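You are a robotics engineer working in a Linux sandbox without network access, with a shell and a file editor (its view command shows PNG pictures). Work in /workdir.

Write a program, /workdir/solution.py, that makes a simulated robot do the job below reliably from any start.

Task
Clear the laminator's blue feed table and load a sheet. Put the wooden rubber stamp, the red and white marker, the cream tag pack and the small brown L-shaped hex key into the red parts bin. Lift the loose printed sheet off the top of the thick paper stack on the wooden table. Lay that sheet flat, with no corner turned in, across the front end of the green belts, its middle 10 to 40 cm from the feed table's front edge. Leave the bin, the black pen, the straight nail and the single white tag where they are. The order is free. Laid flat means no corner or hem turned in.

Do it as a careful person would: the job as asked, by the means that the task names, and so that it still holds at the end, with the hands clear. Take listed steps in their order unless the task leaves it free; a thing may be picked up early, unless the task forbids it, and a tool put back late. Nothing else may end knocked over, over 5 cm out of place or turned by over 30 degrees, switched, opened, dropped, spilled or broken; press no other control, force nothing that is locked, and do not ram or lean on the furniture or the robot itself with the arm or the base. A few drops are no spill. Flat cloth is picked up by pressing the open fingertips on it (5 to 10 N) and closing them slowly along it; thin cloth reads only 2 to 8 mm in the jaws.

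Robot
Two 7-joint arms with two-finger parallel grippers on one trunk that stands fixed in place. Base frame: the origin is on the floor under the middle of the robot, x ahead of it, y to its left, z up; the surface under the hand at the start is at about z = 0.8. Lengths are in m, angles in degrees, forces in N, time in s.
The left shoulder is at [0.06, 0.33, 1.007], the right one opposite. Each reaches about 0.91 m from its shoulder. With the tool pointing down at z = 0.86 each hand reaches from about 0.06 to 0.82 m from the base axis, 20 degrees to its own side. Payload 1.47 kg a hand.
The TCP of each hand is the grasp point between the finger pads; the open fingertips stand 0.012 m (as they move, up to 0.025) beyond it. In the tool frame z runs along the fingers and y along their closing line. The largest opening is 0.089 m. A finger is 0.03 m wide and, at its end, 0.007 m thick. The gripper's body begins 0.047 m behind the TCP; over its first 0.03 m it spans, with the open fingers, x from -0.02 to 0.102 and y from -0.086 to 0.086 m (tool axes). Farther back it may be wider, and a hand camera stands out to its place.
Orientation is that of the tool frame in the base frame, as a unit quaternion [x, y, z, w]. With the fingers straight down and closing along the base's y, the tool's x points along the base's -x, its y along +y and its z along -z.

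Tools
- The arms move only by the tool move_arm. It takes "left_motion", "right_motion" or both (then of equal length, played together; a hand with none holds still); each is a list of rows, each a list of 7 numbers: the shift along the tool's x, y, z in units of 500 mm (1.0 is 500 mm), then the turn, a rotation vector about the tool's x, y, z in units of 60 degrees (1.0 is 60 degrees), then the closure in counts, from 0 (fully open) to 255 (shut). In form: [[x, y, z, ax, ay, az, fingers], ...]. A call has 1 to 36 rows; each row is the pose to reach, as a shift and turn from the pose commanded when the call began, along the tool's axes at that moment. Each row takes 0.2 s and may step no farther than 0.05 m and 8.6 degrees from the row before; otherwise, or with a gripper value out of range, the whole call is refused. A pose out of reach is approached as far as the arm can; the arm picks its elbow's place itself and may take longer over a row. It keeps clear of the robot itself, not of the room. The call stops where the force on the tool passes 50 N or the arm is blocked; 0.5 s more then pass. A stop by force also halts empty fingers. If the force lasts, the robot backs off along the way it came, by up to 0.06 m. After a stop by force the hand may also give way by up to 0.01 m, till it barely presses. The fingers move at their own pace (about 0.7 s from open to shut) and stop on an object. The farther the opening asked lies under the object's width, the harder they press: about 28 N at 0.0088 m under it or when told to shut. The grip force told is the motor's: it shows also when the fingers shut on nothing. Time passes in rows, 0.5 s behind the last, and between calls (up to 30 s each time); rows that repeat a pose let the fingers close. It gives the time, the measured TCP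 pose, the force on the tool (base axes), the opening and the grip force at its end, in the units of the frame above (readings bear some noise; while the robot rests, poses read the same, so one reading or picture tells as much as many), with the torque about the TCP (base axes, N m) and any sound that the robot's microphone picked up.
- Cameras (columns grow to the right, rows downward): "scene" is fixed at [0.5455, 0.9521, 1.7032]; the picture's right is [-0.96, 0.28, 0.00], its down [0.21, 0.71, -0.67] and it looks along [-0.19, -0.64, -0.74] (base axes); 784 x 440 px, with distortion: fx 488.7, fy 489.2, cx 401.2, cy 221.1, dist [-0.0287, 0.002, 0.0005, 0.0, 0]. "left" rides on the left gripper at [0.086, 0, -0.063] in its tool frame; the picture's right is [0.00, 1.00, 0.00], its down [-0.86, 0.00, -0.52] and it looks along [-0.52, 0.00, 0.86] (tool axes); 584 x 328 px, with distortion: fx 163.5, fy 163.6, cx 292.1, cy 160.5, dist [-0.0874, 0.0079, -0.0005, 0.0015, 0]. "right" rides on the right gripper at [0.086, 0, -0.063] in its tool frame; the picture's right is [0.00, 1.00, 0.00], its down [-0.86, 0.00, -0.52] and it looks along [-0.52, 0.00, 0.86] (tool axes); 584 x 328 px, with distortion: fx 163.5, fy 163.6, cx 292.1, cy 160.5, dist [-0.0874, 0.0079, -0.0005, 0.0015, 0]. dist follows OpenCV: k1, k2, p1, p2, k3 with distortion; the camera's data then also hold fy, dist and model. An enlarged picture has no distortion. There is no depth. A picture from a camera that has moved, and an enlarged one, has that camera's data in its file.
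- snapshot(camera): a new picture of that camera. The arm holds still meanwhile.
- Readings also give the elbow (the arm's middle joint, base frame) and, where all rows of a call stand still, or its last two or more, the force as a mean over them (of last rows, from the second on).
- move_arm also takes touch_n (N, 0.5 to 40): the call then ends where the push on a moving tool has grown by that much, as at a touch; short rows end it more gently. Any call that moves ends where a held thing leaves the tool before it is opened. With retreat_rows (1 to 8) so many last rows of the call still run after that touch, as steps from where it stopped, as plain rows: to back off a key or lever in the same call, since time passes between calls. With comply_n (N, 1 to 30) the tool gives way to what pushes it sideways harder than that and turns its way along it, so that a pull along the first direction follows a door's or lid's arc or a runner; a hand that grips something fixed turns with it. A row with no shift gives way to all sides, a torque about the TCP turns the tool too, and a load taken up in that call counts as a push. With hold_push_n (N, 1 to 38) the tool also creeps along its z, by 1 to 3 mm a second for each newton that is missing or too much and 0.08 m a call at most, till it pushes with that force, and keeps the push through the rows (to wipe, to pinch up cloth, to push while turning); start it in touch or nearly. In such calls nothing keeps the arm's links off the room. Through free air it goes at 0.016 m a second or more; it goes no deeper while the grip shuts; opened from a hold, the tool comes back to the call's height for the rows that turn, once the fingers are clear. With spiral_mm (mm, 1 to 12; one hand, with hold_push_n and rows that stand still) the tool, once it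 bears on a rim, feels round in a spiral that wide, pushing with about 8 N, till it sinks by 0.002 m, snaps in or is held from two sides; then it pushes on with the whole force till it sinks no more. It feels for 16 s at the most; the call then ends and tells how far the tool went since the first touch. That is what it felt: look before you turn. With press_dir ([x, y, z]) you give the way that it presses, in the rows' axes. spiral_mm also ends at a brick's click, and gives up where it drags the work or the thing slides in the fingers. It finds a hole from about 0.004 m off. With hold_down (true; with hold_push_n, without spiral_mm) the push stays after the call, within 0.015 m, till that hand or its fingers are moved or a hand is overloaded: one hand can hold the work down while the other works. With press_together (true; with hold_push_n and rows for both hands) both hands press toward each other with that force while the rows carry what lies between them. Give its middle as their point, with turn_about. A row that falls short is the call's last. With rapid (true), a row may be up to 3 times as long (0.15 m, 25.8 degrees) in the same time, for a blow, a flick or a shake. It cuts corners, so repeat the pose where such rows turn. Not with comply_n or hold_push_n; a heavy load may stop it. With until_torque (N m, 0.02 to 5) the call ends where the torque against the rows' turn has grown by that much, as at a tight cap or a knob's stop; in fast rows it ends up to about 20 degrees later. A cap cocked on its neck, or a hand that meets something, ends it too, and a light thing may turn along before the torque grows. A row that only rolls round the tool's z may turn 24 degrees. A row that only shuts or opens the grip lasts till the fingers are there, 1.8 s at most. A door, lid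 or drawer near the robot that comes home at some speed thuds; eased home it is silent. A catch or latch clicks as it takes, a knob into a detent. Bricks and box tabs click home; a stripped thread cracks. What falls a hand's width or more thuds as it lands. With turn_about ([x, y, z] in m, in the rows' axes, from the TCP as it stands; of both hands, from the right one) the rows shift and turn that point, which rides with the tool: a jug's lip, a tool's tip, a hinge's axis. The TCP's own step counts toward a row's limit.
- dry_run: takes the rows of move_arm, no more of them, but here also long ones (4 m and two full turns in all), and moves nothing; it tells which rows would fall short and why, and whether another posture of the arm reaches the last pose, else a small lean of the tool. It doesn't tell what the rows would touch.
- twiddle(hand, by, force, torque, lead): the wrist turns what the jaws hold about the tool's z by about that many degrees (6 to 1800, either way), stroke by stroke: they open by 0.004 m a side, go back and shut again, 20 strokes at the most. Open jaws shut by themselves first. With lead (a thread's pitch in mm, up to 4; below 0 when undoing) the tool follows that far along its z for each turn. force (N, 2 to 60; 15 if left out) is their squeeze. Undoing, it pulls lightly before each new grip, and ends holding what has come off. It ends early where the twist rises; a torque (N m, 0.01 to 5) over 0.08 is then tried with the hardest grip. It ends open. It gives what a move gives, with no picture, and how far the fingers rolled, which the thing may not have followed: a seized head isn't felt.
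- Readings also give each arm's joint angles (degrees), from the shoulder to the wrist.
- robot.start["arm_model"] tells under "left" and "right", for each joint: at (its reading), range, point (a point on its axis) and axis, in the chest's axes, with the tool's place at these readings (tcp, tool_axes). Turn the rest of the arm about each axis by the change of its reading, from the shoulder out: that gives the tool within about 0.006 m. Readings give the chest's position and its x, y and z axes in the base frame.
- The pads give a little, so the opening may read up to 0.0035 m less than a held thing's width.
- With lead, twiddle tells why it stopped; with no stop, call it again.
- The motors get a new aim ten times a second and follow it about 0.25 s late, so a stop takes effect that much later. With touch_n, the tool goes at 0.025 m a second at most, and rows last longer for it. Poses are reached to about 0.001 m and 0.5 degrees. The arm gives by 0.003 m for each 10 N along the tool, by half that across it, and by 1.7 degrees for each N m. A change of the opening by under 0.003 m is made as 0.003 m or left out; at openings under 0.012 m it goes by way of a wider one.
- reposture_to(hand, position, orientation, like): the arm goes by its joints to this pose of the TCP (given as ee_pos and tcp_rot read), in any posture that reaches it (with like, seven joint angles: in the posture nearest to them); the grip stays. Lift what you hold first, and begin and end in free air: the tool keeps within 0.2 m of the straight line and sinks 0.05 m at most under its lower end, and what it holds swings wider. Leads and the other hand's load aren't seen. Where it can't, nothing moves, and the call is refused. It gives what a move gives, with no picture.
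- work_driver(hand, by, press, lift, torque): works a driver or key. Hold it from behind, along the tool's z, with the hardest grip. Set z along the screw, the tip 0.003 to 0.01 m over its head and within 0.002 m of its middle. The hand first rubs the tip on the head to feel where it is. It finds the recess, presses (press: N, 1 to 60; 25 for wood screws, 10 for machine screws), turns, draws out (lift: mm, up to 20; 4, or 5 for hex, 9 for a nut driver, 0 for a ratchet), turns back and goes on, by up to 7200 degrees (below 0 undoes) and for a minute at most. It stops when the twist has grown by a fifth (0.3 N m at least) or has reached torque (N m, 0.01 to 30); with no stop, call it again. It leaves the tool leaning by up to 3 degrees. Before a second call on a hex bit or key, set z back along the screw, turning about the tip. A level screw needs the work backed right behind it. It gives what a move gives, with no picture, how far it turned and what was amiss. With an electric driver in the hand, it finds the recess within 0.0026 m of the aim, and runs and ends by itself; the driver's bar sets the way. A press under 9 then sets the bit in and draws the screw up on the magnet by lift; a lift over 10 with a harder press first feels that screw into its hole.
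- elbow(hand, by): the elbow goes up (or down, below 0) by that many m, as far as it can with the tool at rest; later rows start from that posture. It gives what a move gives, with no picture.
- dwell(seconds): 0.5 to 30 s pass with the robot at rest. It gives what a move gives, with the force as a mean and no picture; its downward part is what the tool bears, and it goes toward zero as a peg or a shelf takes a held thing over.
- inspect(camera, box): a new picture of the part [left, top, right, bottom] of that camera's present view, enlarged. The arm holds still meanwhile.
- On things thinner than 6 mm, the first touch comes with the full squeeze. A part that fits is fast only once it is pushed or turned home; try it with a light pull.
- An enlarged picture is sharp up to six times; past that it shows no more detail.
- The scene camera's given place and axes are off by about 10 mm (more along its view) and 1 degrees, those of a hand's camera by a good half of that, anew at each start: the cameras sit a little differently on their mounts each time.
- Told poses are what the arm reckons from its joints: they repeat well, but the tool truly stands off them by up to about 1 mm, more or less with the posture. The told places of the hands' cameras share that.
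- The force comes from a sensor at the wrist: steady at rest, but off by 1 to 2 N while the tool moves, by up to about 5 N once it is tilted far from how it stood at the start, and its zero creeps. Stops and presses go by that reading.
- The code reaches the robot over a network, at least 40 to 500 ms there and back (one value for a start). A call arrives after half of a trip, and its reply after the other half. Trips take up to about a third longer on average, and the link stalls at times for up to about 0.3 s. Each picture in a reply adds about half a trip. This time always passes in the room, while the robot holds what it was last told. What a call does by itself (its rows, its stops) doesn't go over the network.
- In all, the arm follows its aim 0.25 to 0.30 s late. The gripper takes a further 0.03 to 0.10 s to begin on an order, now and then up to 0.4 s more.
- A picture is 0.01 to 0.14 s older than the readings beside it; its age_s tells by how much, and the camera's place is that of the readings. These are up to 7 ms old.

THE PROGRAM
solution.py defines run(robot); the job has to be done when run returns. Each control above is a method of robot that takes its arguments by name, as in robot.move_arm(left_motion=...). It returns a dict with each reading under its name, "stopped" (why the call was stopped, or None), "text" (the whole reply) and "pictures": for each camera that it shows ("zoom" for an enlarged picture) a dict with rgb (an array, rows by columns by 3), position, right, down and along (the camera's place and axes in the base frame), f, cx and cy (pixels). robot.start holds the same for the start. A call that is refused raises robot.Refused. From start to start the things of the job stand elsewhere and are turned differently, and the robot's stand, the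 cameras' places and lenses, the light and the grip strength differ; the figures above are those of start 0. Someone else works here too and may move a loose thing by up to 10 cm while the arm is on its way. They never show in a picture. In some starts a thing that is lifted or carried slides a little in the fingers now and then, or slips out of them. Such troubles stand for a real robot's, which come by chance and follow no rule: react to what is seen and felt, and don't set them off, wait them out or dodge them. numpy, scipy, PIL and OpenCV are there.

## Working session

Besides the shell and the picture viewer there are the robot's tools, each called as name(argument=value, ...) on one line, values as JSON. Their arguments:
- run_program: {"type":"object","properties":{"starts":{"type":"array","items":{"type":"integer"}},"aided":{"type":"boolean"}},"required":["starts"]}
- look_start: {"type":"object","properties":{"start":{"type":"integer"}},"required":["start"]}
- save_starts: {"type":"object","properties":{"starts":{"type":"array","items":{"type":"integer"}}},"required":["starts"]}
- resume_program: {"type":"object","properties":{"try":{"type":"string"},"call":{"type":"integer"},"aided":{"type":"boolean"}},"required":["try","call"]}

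Start 0 reads:
time_s: 0.0
left_ee_pos: [0.3063, 0.2441, 1.283]
left_tcp_rot: [0.0, 1.0, 0.0, 0.001]
left_wrist_force: [0.0, 0.0, 0.0]
left_moment: [0.0, 0.0, 0.0]
left_opening: 0.0889
left_finger_force: 0.1
left_joint angles: [77.2, -32.3, -27.6, 84.7, -17.3, 123.3, -136.3]
left_elbow: [0.058, 0.4501, 1.28]
right_ee_pos: [0.3857, -0.0698, 1.1943]
right_tcp_rot: [0.002, 1.0, 0.001, 0.0]
right_wrist_force: [0.0, 0.0, 0.0]
right_moment: [0.0, 0.0, 0.0]
right_opening: 0.0889
right_finger_force: 0.1
right_joint angles: [33.0, -6.9, 5.0, 86.7, 0.7, 100.0, -141.7]
right_elbow: [0.071, -0.3171, 1.3039]
chest position: [-0.0001, 0.0001, 1.0071]
chest axes: [[1.0, 0.0, 0.0], [0.0, 1.0, 0.0], [0.0, 0.0, 1.0]]
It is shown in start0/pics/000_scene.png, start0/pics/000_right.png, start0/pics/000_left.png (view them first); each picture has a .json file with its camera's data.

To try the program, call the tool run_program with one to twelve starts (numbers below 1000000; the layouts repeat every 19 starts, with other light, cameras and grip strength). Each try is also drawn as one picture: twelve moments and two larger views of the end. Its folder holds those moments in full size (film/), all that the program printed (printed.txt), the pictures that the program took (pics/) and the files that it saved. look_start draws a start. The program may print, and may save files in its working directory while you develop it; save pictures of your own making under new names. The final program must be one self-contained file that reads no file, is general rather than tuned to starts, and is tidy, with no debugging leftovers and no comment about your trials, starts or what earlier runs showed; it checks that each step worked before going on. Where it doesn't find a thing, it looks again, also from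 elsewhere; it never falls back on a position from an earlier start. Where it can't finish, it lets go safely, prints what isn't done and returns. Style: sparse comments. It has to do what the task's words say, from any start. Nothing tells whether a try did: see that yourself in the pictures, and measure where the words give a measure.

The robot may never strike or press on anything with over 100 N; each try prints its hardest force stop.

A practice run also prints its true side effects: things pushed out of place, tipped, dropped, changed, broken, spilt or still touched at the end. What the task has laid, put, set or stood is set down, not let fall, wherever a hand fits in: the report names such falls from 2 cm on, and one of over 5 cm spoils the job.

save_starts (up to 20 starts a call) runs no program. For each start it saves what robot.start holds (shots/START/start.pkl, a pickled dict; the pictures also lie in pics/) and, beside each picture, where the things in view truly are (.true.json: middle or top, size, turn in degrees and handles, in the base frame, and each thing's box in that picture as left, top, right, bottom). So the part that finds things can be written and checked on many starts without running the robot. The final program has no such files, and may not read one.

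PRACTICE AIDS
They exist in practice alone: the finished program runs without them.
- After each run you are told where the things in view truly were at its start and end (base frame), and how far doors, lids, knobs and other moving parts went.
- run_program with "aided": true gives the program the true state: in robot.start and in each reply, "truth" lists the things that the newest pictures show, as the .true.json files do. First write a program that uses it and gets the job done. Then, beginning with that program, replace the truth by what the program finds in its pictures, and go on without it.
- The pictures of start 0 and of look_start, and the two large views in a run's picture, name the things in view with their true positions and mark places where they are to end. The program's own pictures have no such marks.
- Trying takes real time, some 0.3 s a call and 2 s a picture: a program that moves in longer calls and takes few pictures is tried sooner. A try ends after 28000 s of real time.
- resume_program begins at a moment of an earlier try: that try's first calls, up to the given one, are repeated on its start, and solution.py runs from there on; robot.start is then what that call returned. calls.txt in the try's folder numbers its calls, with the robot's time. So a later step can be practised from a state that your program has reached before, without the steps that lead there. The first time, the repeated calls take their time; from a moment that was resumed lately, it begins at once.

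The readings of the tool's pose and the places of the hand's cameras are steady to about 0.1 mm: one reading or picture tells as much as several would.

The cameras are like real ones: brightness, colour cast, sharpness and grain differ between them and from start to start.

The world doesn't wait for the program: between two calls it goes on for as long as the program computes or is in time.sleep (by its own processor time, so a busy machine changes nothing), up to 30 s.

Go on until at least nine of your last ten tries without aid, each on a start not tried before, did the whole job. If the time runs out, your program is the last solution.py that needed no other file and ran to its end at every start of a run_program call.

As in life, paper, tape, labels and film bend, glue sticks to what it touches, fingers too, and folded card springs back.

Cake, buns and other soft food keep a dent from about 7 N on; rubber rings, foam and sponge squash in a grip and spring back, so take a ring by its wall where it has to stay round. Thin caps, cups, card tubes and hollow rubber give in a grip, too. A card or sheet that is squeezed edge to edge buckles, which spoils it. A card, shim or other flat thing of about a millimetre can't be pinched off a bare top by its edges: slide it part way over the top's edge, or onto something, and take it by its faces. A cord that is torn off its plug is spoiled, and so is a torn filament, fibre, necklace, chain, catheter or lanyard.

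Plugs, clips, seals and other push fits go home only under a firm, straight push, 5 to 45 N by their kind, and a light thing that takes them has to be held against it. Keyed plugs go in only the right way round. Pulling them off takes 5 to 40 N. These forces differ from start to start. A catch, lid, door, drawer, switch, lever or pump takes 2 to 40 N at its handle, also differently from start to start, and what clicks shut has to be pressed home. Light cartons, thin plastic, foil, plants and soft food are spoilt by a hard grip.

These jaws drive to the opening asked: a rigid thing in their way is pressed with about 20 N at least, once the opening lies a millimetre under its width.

```bash
cd /workdir; ls -laR . | head -50; cat start0/pics/*.json; nproc; free -g; python3 -c "import cv2, scipy, numpy; print(cv2.__version__, scipy.__version__, numpy.__version__)"; pip list 2>/dev/null
```

```text
.:
total 16
drwxr-xr-x  4 agent agent 4096 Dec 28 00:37 .
drwxr-xr-x 22 root  root  4096 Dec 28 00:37 ..
drwxr-xr-x  2 agent agent 4096 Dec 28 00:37 pics
drwxr-xr-x  3 agent agent 4096 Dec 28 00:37 start0

./pics:
total 8
drwxr-xr-x 2 agent agent 4096 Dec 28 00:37 .
drwxr-xr-x 4 agent agent 4096 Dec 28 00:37 ..

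./start0:
total 12
drwxr-xr-x 3 agent agent 4096 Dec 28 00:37 .
drwxr-xr-x 4 agent agent 4096 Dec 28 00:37 ..
drwxr-xr-x 2 agent agent 4096 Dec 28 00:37 pics

./start0/pics:
total 1036
drwxr-xr-x 2 agent agent   4096 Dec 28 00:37 .
drwxr-xr-x 3 agent agent   4096 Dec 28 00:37 ..
-rw-r--r-- 1 agent agent    276 Jan  1  1970 000_left.json
-rw-r--r-- 1 agent agent 293046 Jan  1  1970 000_left.png
-rw-r--r-- 1 agent agent    275 Jan  1  1970 000_right.json
-rw-r--r-- 1 agent agent 242579 Jan  1  1970 000_right.png
-rw-r--r-- 1 agent agent    271 Jan  1  1970 000_scene.json
-rw-r--r-- 1 agent agent 496264 Jan  1  1970 000_scene.png
{"position": [0.2201, 0.2441, 1.3472], "right": [0.0006, 1.0, -0.0002], "down": [0.8554, -0.0004, 0.5179], "along": [0.5179, -0.0005, -0.8554], "f": 163.5, "cx": 292.1, "cy": 160.5, "fy": 163.6, "dist": [-0.0874, 0.0079, -0.0005, 0.0015, 0], "model": "radial", "age_s": 0.023}{"position": [0.2987, -0.0689, 1.2577], "right": [0.005, 1.0, 0.0016], "down": [0.8558, -0.0051, 0.5173], "along": [0.5173, -0.0013, -0.8558], "f": 163.5, "cx": 292.1, "cy": 160.5, "fy": 163.6, "dist": [-0.0874, 0.0079, -0.0005, 0.0015, 0], "model": "radial", "age_s": 0.031}{"position": [0.5455, 0.9521, 1.7032], "right": [-0.9607, 0.2777, 0.0], "down": [0.2066, 0.7147, -0.6682], "along": [-0.1856, -0.6419, -0.744], "f": 488.7, "cx": 401.2, "cy": 221.1, "fy": 489.2, "dist": [-0.0287, 0.002, 0.0005, 0.0, 0], "model": "radial", "age_s": 0.053}2
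               total        used        free      shared  buff/cache   available
Mem:               3           0           3           0           0           3
Swap:              0           0           0
4.12.0 1.16.1 2.3.5
```

View /workdir/start0/pics/000_scene.png

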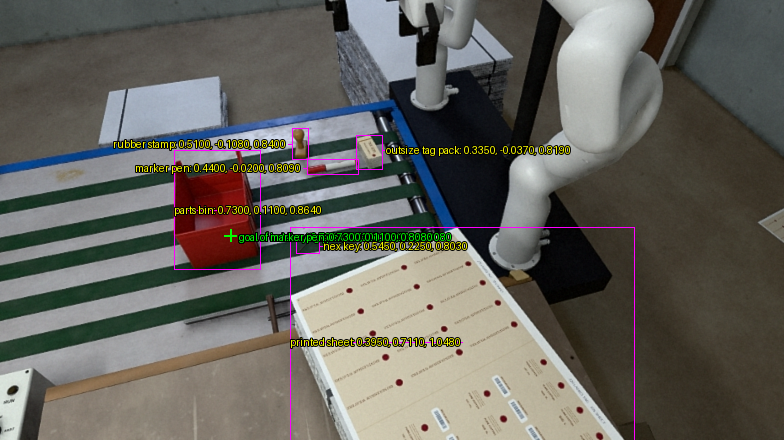

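View /workdir/start0/pics/000_right.png

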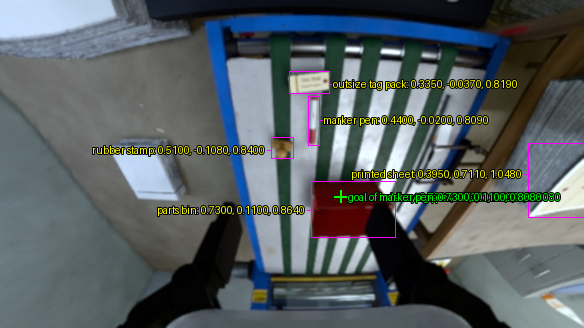

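View /workdir/start0/pics/000_left.png

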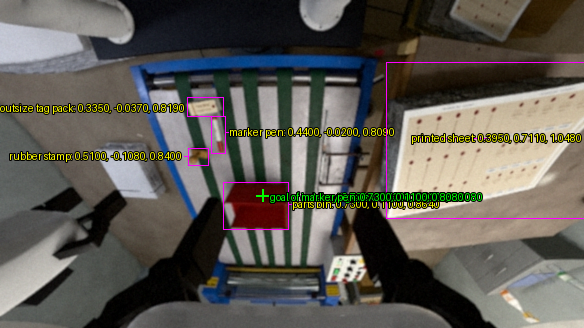

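save_starts(starts=[0,1,2,3,4,5,6,7,8,9,10,11,12,13,14,15,16,17,18])

```text
shots/0: start.pkl, pics/000_scene.true.json, pics/000_right.true.json, pics/000_left.true.json
shots/1: start.pkl, pics/000_scene.true.json, pics/000_right.true.json, pics/000_left.true.json
shots/2: start.pkl, pics/000_scene.true.json, pics/000_right.true.json, pics/000_left.true.json
shots/3: start.pkl, pics/000_scene.true.json, pics/000_right.true.json, pics/000_left.true.json
shots/4: start.pkl, pics/000_scene.true.json, pics/000_right.true.json, pics/000_left.true.json
shots/5: start.pkl, pics/000_scene.true.json, pics/000_right.true.json, pics/000_left.true.json
shots/6: start.pkl, pics/000_scene.true.json, pics/000_right.true.json, pics/000_left.true.json
shots/7: start.pkl, pics/000_scene.true.json, pics/000_right.true.json, pics/000_left.true.json
shots/8: start.pkl, pics/000_scene.true.json, pics/000_right.true.json, pics/000_left.true.json
shots/9: start.pkl, pics/000_scene.true.json, pics/000_right.true.json, pics/000_left.true.json
shots/10: start.pkl, pics/000_scene.true.json, pics/000_right.true.json, pics/000_left.true.json
shots/11: start.pkl, pics/000_scene.true.json, pics/000_right.true.json, pics/000_left.true.json
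shots/12: start.pkl, pics/000_scene.true.json, pics/000_right.true.json, pics/000_left.true.json
shots/13: start.pkl, pics/000_scene.true.json, pics/000_right.true.json, pics/000_left.true.json
shots/14: start.pkl, pics/000_scene.true.json, pics/000_right.true.json, pics/000_left.true.json
shots/15: start.pkl, pics/000_scene.true.json, pics/000_right.true.json, pics/000_left.true.json
shots/16: start.pkl, pics/000_scene.true.json, pics/000_right.true.json, pics/000_left.true.json
shots/17: start.pkl, pics/000_scene.true.json, pics/000_right.true.json, pics/000_left.true.json
shots/18: start.pkl, pics/000_scene.true.json, pics/000_right.true.json, pics/000_left.true.json
```

```bash
cd /workdir; ls shots/0/pics; cat shots/0/pics/*.true.json; python3 -c "
import pickle
s=pickle.load(open('shots/0/start.pkl','rb'))
for k,v in s.items():
    if k=='pictures':
        for c,p in v.items(): print(c,{a:(b if a!='rgb' else b.shape) for a,b in p.items()})
    else: print(k,repr(v))
"
```

```text
000_left.json
000_left.png
000_left.true.json
000_right.json
000_right.png
000_right.true.json
000_scene.json
000_scene.png
000_scene.true.json
{"time_s": 0.0, "things": [{"name": "rubber stamp", "centre": [0.51, -0.108, 0.84], "size": [0.062, 0.032, 0.078], "yaw": -102.0, "tilt": 0, "foot_top_z": [0.801, 0.879], "handles": [[0.51, -0.108, 0.862]], "box": [188, 148, 208, 165]}, {"name": "parts bin", "centre": [0.73, 0.11, 0.864], "size": [0.15, 0.235, 0.125], "yaw": 0.0, "tilt": 0, "foot_top_z": [0.802, 0.927], "handles": [[0.73, -0.004, 0.866]], "box": [223, 182, 288, 229]}, {"name": "hex key", "centre": [0.545, 0.225, 0.803], "size": [0.049, 0.049, 0.003], "yaw": 74.0, "tilt": 0, "foot_top_z": [0.801, 0.805]}, {"name": "outsize tag pack", "centre": [0.335, -0.037, 0.819], "size": [0.092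, 0.039, 0.036], "yaw": -83.0, "tilt": 0, "foot_top_z": [0.801, 0.837], "box": [187, 97, 223, 116]}, {"name": "marker pen", "centre": [0.44, -0.02, 0.809], "size": [0.135, 0.02, 0.018], "yaw": 0.0, "tilt": 0, "foot_top_z": [0.8, 0.818], "box": [211, 116, 225, 153]}, {"name": "printed sheet", "centre": [0.395, 0.711, 1.048], "corners": [[0.59, 0.518, 1.048], [0.499, 0.966, 1.048], [0.2, 0.905, 1.048], [0.291, 0.457, 1.048]], "top_z": 1.048, "own_corners": [[0.2, 0.905, 1.048], [0.291, 0.457, 1.048], [0.59, 0.518, 1.048], [0.499, 0.966, 1.048]], "lies_open": 1.0, "box": [386, 62, 605, 218]}, {"name": "feed belts", "top": [0.44, 0.115, 0.802], "size": [0.48, 0.32], "yaw": -90.0}]}{"time_s": 0.0, "things": [{"name": "rubber stamp", "centre": [0.51, -0.108, 0.84], "size": [0.062, 0.032, 0.078], "yaw": -102.0, "tilt": 0, "foot_top_z": [0.801, 0.879], "handles": [[0.51, -0.108, 0.862]], "box": [271, 137, 293, 158]}, {"name": "parts bin", "centre": [0.73, 0.11, 0.864], "size": [0.15, 0.235, 0.125], "yaw": 0.0, "tilt": 0, "foot_top_z": [0.802, 0.927], "handles": [[0.73, -0.004, 0.866]], "box": [311, 181, 395, 237]}, {"name": "hex key", "centre": [0.545, 0.225, 0.803], "size": [0.049, 0.049, 0.003], "yaw": 74.0, "tilt": 0, "foot_top_z": [0.801, 0.805]}, {"name": "outsize tag pack", "centre": [0.335, -0.037, 0.819], "size": [0.092, 0.039, 0.036], "yaw": -83.0, "tilt": 0, "foot_top_z": [0.801, 0.837], "box": [289, 71, 329, 93]}, {"name": "marker pen", "centre": [0.44, -0.02, 0.809], "size": [0.135, 0.02, 0.018], "yaw": 0.0, "tilt": 0, "foot_top_z": [0.8, 0.818], "box": [308, 96, 319, 145]}, {"name": "printed sheet", "centre": [0.395, 0.711, 1.048], "corners": [[0.59, 0.518, 1.048], [0.499, 0.966, 1.048], [0.2, 0.905, 1.048], [0.291, 0.457, 1.048]], "top_z": 1.048, "own_corners": [[0.2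, 0.905, 1.048], [0.291, 0.457, 1.048], [0.59, 0.518, 1.048], [0.499, 0.966, 1.048]], "lies_open": 1.0, "box": [528, 143, 603, 217]}, {"name": "feed belts", "top": [0.44, 0.115, 0.802], "size": [0.48, 0.32], "yaw": -90.0}]}{"time_s": 0.0, "things": [{"name": "rubber stamp", "centre": [0.51, -0.108, 0.84], "size": [0.062, 0.032, 0.078], "yaw": -102.0, "tilt": 0, "foot_top_z": [0.801, 0.879], "handles": [[0.51, -0.108, 0.862]], "box": [292, 128, 308, 159]}, {"name": "parts bin", "centre": [0.73, 0.11, 0.864], "size": [0.15, 0.235, 0.125], "yaw": 0.0, "tilt": 0, "foot_top_z": [0.802, 0.927], "handles": [[0.73, -0.004, 0.866]], "box": [174, 150, 260, 269]}, {"name": "hex key", "centre": [0.545, 0.225, 0.803], "size": [0.049, 0.049, 0.003], "yaw": 74.0, "tilt": 0, "foot_top_z": [0.801, 0.805], "box": [296, 237, 319, 253]}, {"name": "outsize tag pack", "centre": [0.335, -0.037, 0.819], "size": [0.092, 0.039, 0.036], "yaw": -83.0, "tilt": 0, "foot_top_z": [0.801, 0.837], "box": [356, 135, 382, 169]}, {"name": "marker pen", "centre": [0.44, -0.02, 0.809], "size": [0.135, 0.02, 0.018], "yaw": 0.0, "tilt": 0, "foot_top_z": [0.8, 0.818], "box": [307, 159, 358, 174]}, {"name": "printed sheet", "centre": [0.395, 0.711, 1.048], "corners": [[0.59, 0.518, 1.048], [0.499, 0.966, 1.048], [0.2, 0.905, 1.048], [0.291, 0.457, 1.048]], "top_z": 1.048, "own_corners": [[0.2, 0.905, 1.048], [0.291, 0.457, 1.048], [0.59, 0.518, 1.048], [0.499, 0.966, 1.048]], "lies_open": 1.0, "box": [290, 227, 634, 453]}, {"name": "feed belts", "top": [0.44, 0.115, 0.802], "size": [0.48, 0.32], "yaw": -90.0}]}stopped None
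text 'time_s: 0.0\nleft_ee_pos: [0.3063, 0.2441, 1.283]\nleft_tcp_rot: [0.0, 1.0, 0.0, 0.001]\nleft_wrist_force: [0.0, 0.0, 0.0]\nleft_moment: [0.0, 0.0, 0.0]\nleft_opening: 0.0889\nleft_finger_force: 0.1\nleft_joint angles: [77.2, -32.3, -27.6, 84.7, -17.3, 123.3, -136.3]\nleft_elbow: [0.058, 0.4501, 1.28]\nright_ee_pos: [0.3857, -0.0698, 1.1943]\nright_tcp_rot: [0.002, 1.0, 0.001, 0.0]\nright_wrist_force: [0.0, 0.0, 0.0]\nright_moment: [0.0, 0.0, 0.0]\nright_opening: 0.0889\nright_finger_force: 0.1\nright_joint angles: [33.0, -6.9, 5.0, 86.7, 0.7, 100.0, -141.7]\nright_elbow: [0.071, -0.3171, 1.3039]\nchest position: [-0.0001, 0.0001, 1.0071]\nchest axes: [[1.0, 0.0, 0.0], [0.0, 1.0, 0.0], [0.0, 0.0, 1.0]]'
time_s 0.0
left_ee_pos [0.3063, 0.2441, 1.283]
left_tcp_rot [0.0, 1.0, 0.0, 0.001]
left_wrist_force [0.0, 0.0, 0.0]
left_moment [0.0, 0.0, 0.0]
left_opening 0.0889
left_finger_force 0.1
left_joint angles [77.2, -32.3, -27.6, 84.7, -17.3, 123.3, -136.3]
left_elbow [0.058, 0.4501, 1.28]
right_ee_pos [0.3857, -0.0698, 1.1943]
right_tcp_rot [0.002, 1.0, 0.001, 0.0]
right_wrist_force [0.0, 0.0, 0.0]
right_moment [0.0, 0.0, 0.0]
right_opening 0.0889
right_finger_force 0.1
right_joint angles [33.0, -6.9, 5.0, 86.7, 0.7, 100.0, -141.7]
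right_elbow [0.071, -0.3171, 1.3039]
chest position [-0.0001, 0.0001, 1.0071]
chest axes [[1.0, 0.0, 0.0], [0.0, 1.0, 0.0], [0.0, 0.0, 1.0]]
scene {'position': array([0.5455, 0.9521, 1.7032]), 'right': array([-0.9607,  0.2777,  0.    ]), 'down': array([ 0.2066,  0.7147, -0.6682]), 'along': array([-0.1856, -0.6419, -0.744 ]), 'f': 488.7, 'cx': 401.2, 'cy': 221.1, 'fy': 489.2, 'dist': array([-0.0287,  0.002 ,  0.0005,  0.    ,  0.    ]), 'model': 'radial', 'age_s': 0.053, 'rgb': (440, 784, 3)}
right {'position': array([ 0.2987, -0.0689,  1.2577]), 'right': array([0.005 , 1.    , 0.0016]), 'down': array([ 0.8558, -0.0051,  0.5173]), 'along': array([ 0.5173, -0.0013, -0.8558]), 'f': 163.5, 'cx': 292.1, 'cy': 160.5, 'fy': 163.6, 'dist': array([-0.0874,  0.0079, -0.0005,  0.0015,  0.    ]), 'model': 'radial', 'age_s': 0.031, 'rgb': (328, 584, 3)}
left {'position': array([0.2201, 0.2441, 1.3472]), 'right': array([ 6.e-04,  1.e+00, -2.e-04]), 'down': array([ 8.554e-01, -4.000e-04,  5.179e-01]), 'along': array([ 5.179e-01, -5.000e-04, -8.554e-01]), 'f': 163.5, 'cx': 292.1, 'cy': 160.5, 'fy': 163.6, 'dist': array([-0.0874,  0.0079, -0.0005,  0.0015,  0.    ]), 'model': 'radial', 'age_s': 0.023, 'rgb': (328, 584, 3)}
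arm_model {'left': {'at': [77.24, -32.31, -27.59, 84.68, -17.27, 123.3, -136.29], 'range': [[-175.0, 175.0], [-116.0, 118.0], [-175.0, 175.0], [-3.0, 181.0], [-175.0, 175.0], [-95.0, 178.0], [-175.0, 175.0]], 'point': [[0.06, 0.33, 0.0], [0.06, 0.33, 0.0], [0.0254, 0.4827, 0.2476], [0.0578, 0.4498, 0.2725], [0.251, 0.2968, 0.5227], [0.251, 0.2968, 0.5227], [0.306, 0.2442, 0.4258]], 'axis': [[0.0, 0.0, -1.0], [0.9753, 0.2208, 0.0], [0.118, -0.5213, -0.8452], [0.7779, 0.5775, -0.2476], [-0.6036, 0.5772, -0.55], [0.691, 0.7229, 0.0005], [-0.0011, 0.0004, 1.0]], 'slides': [False, False, False, False, False, False, False], 'tcp': [0.3062, 0.2442, 0.276], 'tool_axes': [[-1.0, -0.0001, -0.0011], [-0.0001, 1.0, -0.0005], [0.0011, -0.0004, -1.0]]}, 'right': {'at': [32.96, -6.92, 5.02, 86.74, 0.67, 100.05, -141.7], 'range': [[-175.0, 175.0], [-116.0, 118.0], [-175.0, 175.0], [-3.0, 181.0], [-175.0, 175.0], [-95.0, 178.0], [-175.0, 175.0]], 'point': [[0.06, -0.33, 0.0], [0.06, -0.33, 0.0], [0.0304, -0.3492, 0.2909], [0.0714, -0.3171, 0.2972], [0.3256, -0.117, 0.4338], [0.3256, -0.117, 0.4338], [0.3856, -0.07, 0.337]], 'axis': [[0.0, 0.0, 1.0], [-0.5441, 0.839, 0.0], [-0.1011, -0.0655, 0.9927], [-0.6149, 0.7885, -0.0105], [0.7751, 0.6068, 0.1763], [-0.6166, 0.7873, 0.0009], [0.0009, 0.0018, -1.0]], 'slides': [False, False, False, False, False, False, False], 'tcp': [0.3857, -0.0697, 0.1872], 'tool_axes': [[-1.0, 0.0042, -0.0008], [0.0042, 1.0, 0.0019], [0.0009, 0.0018, -1.0]]}}
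```

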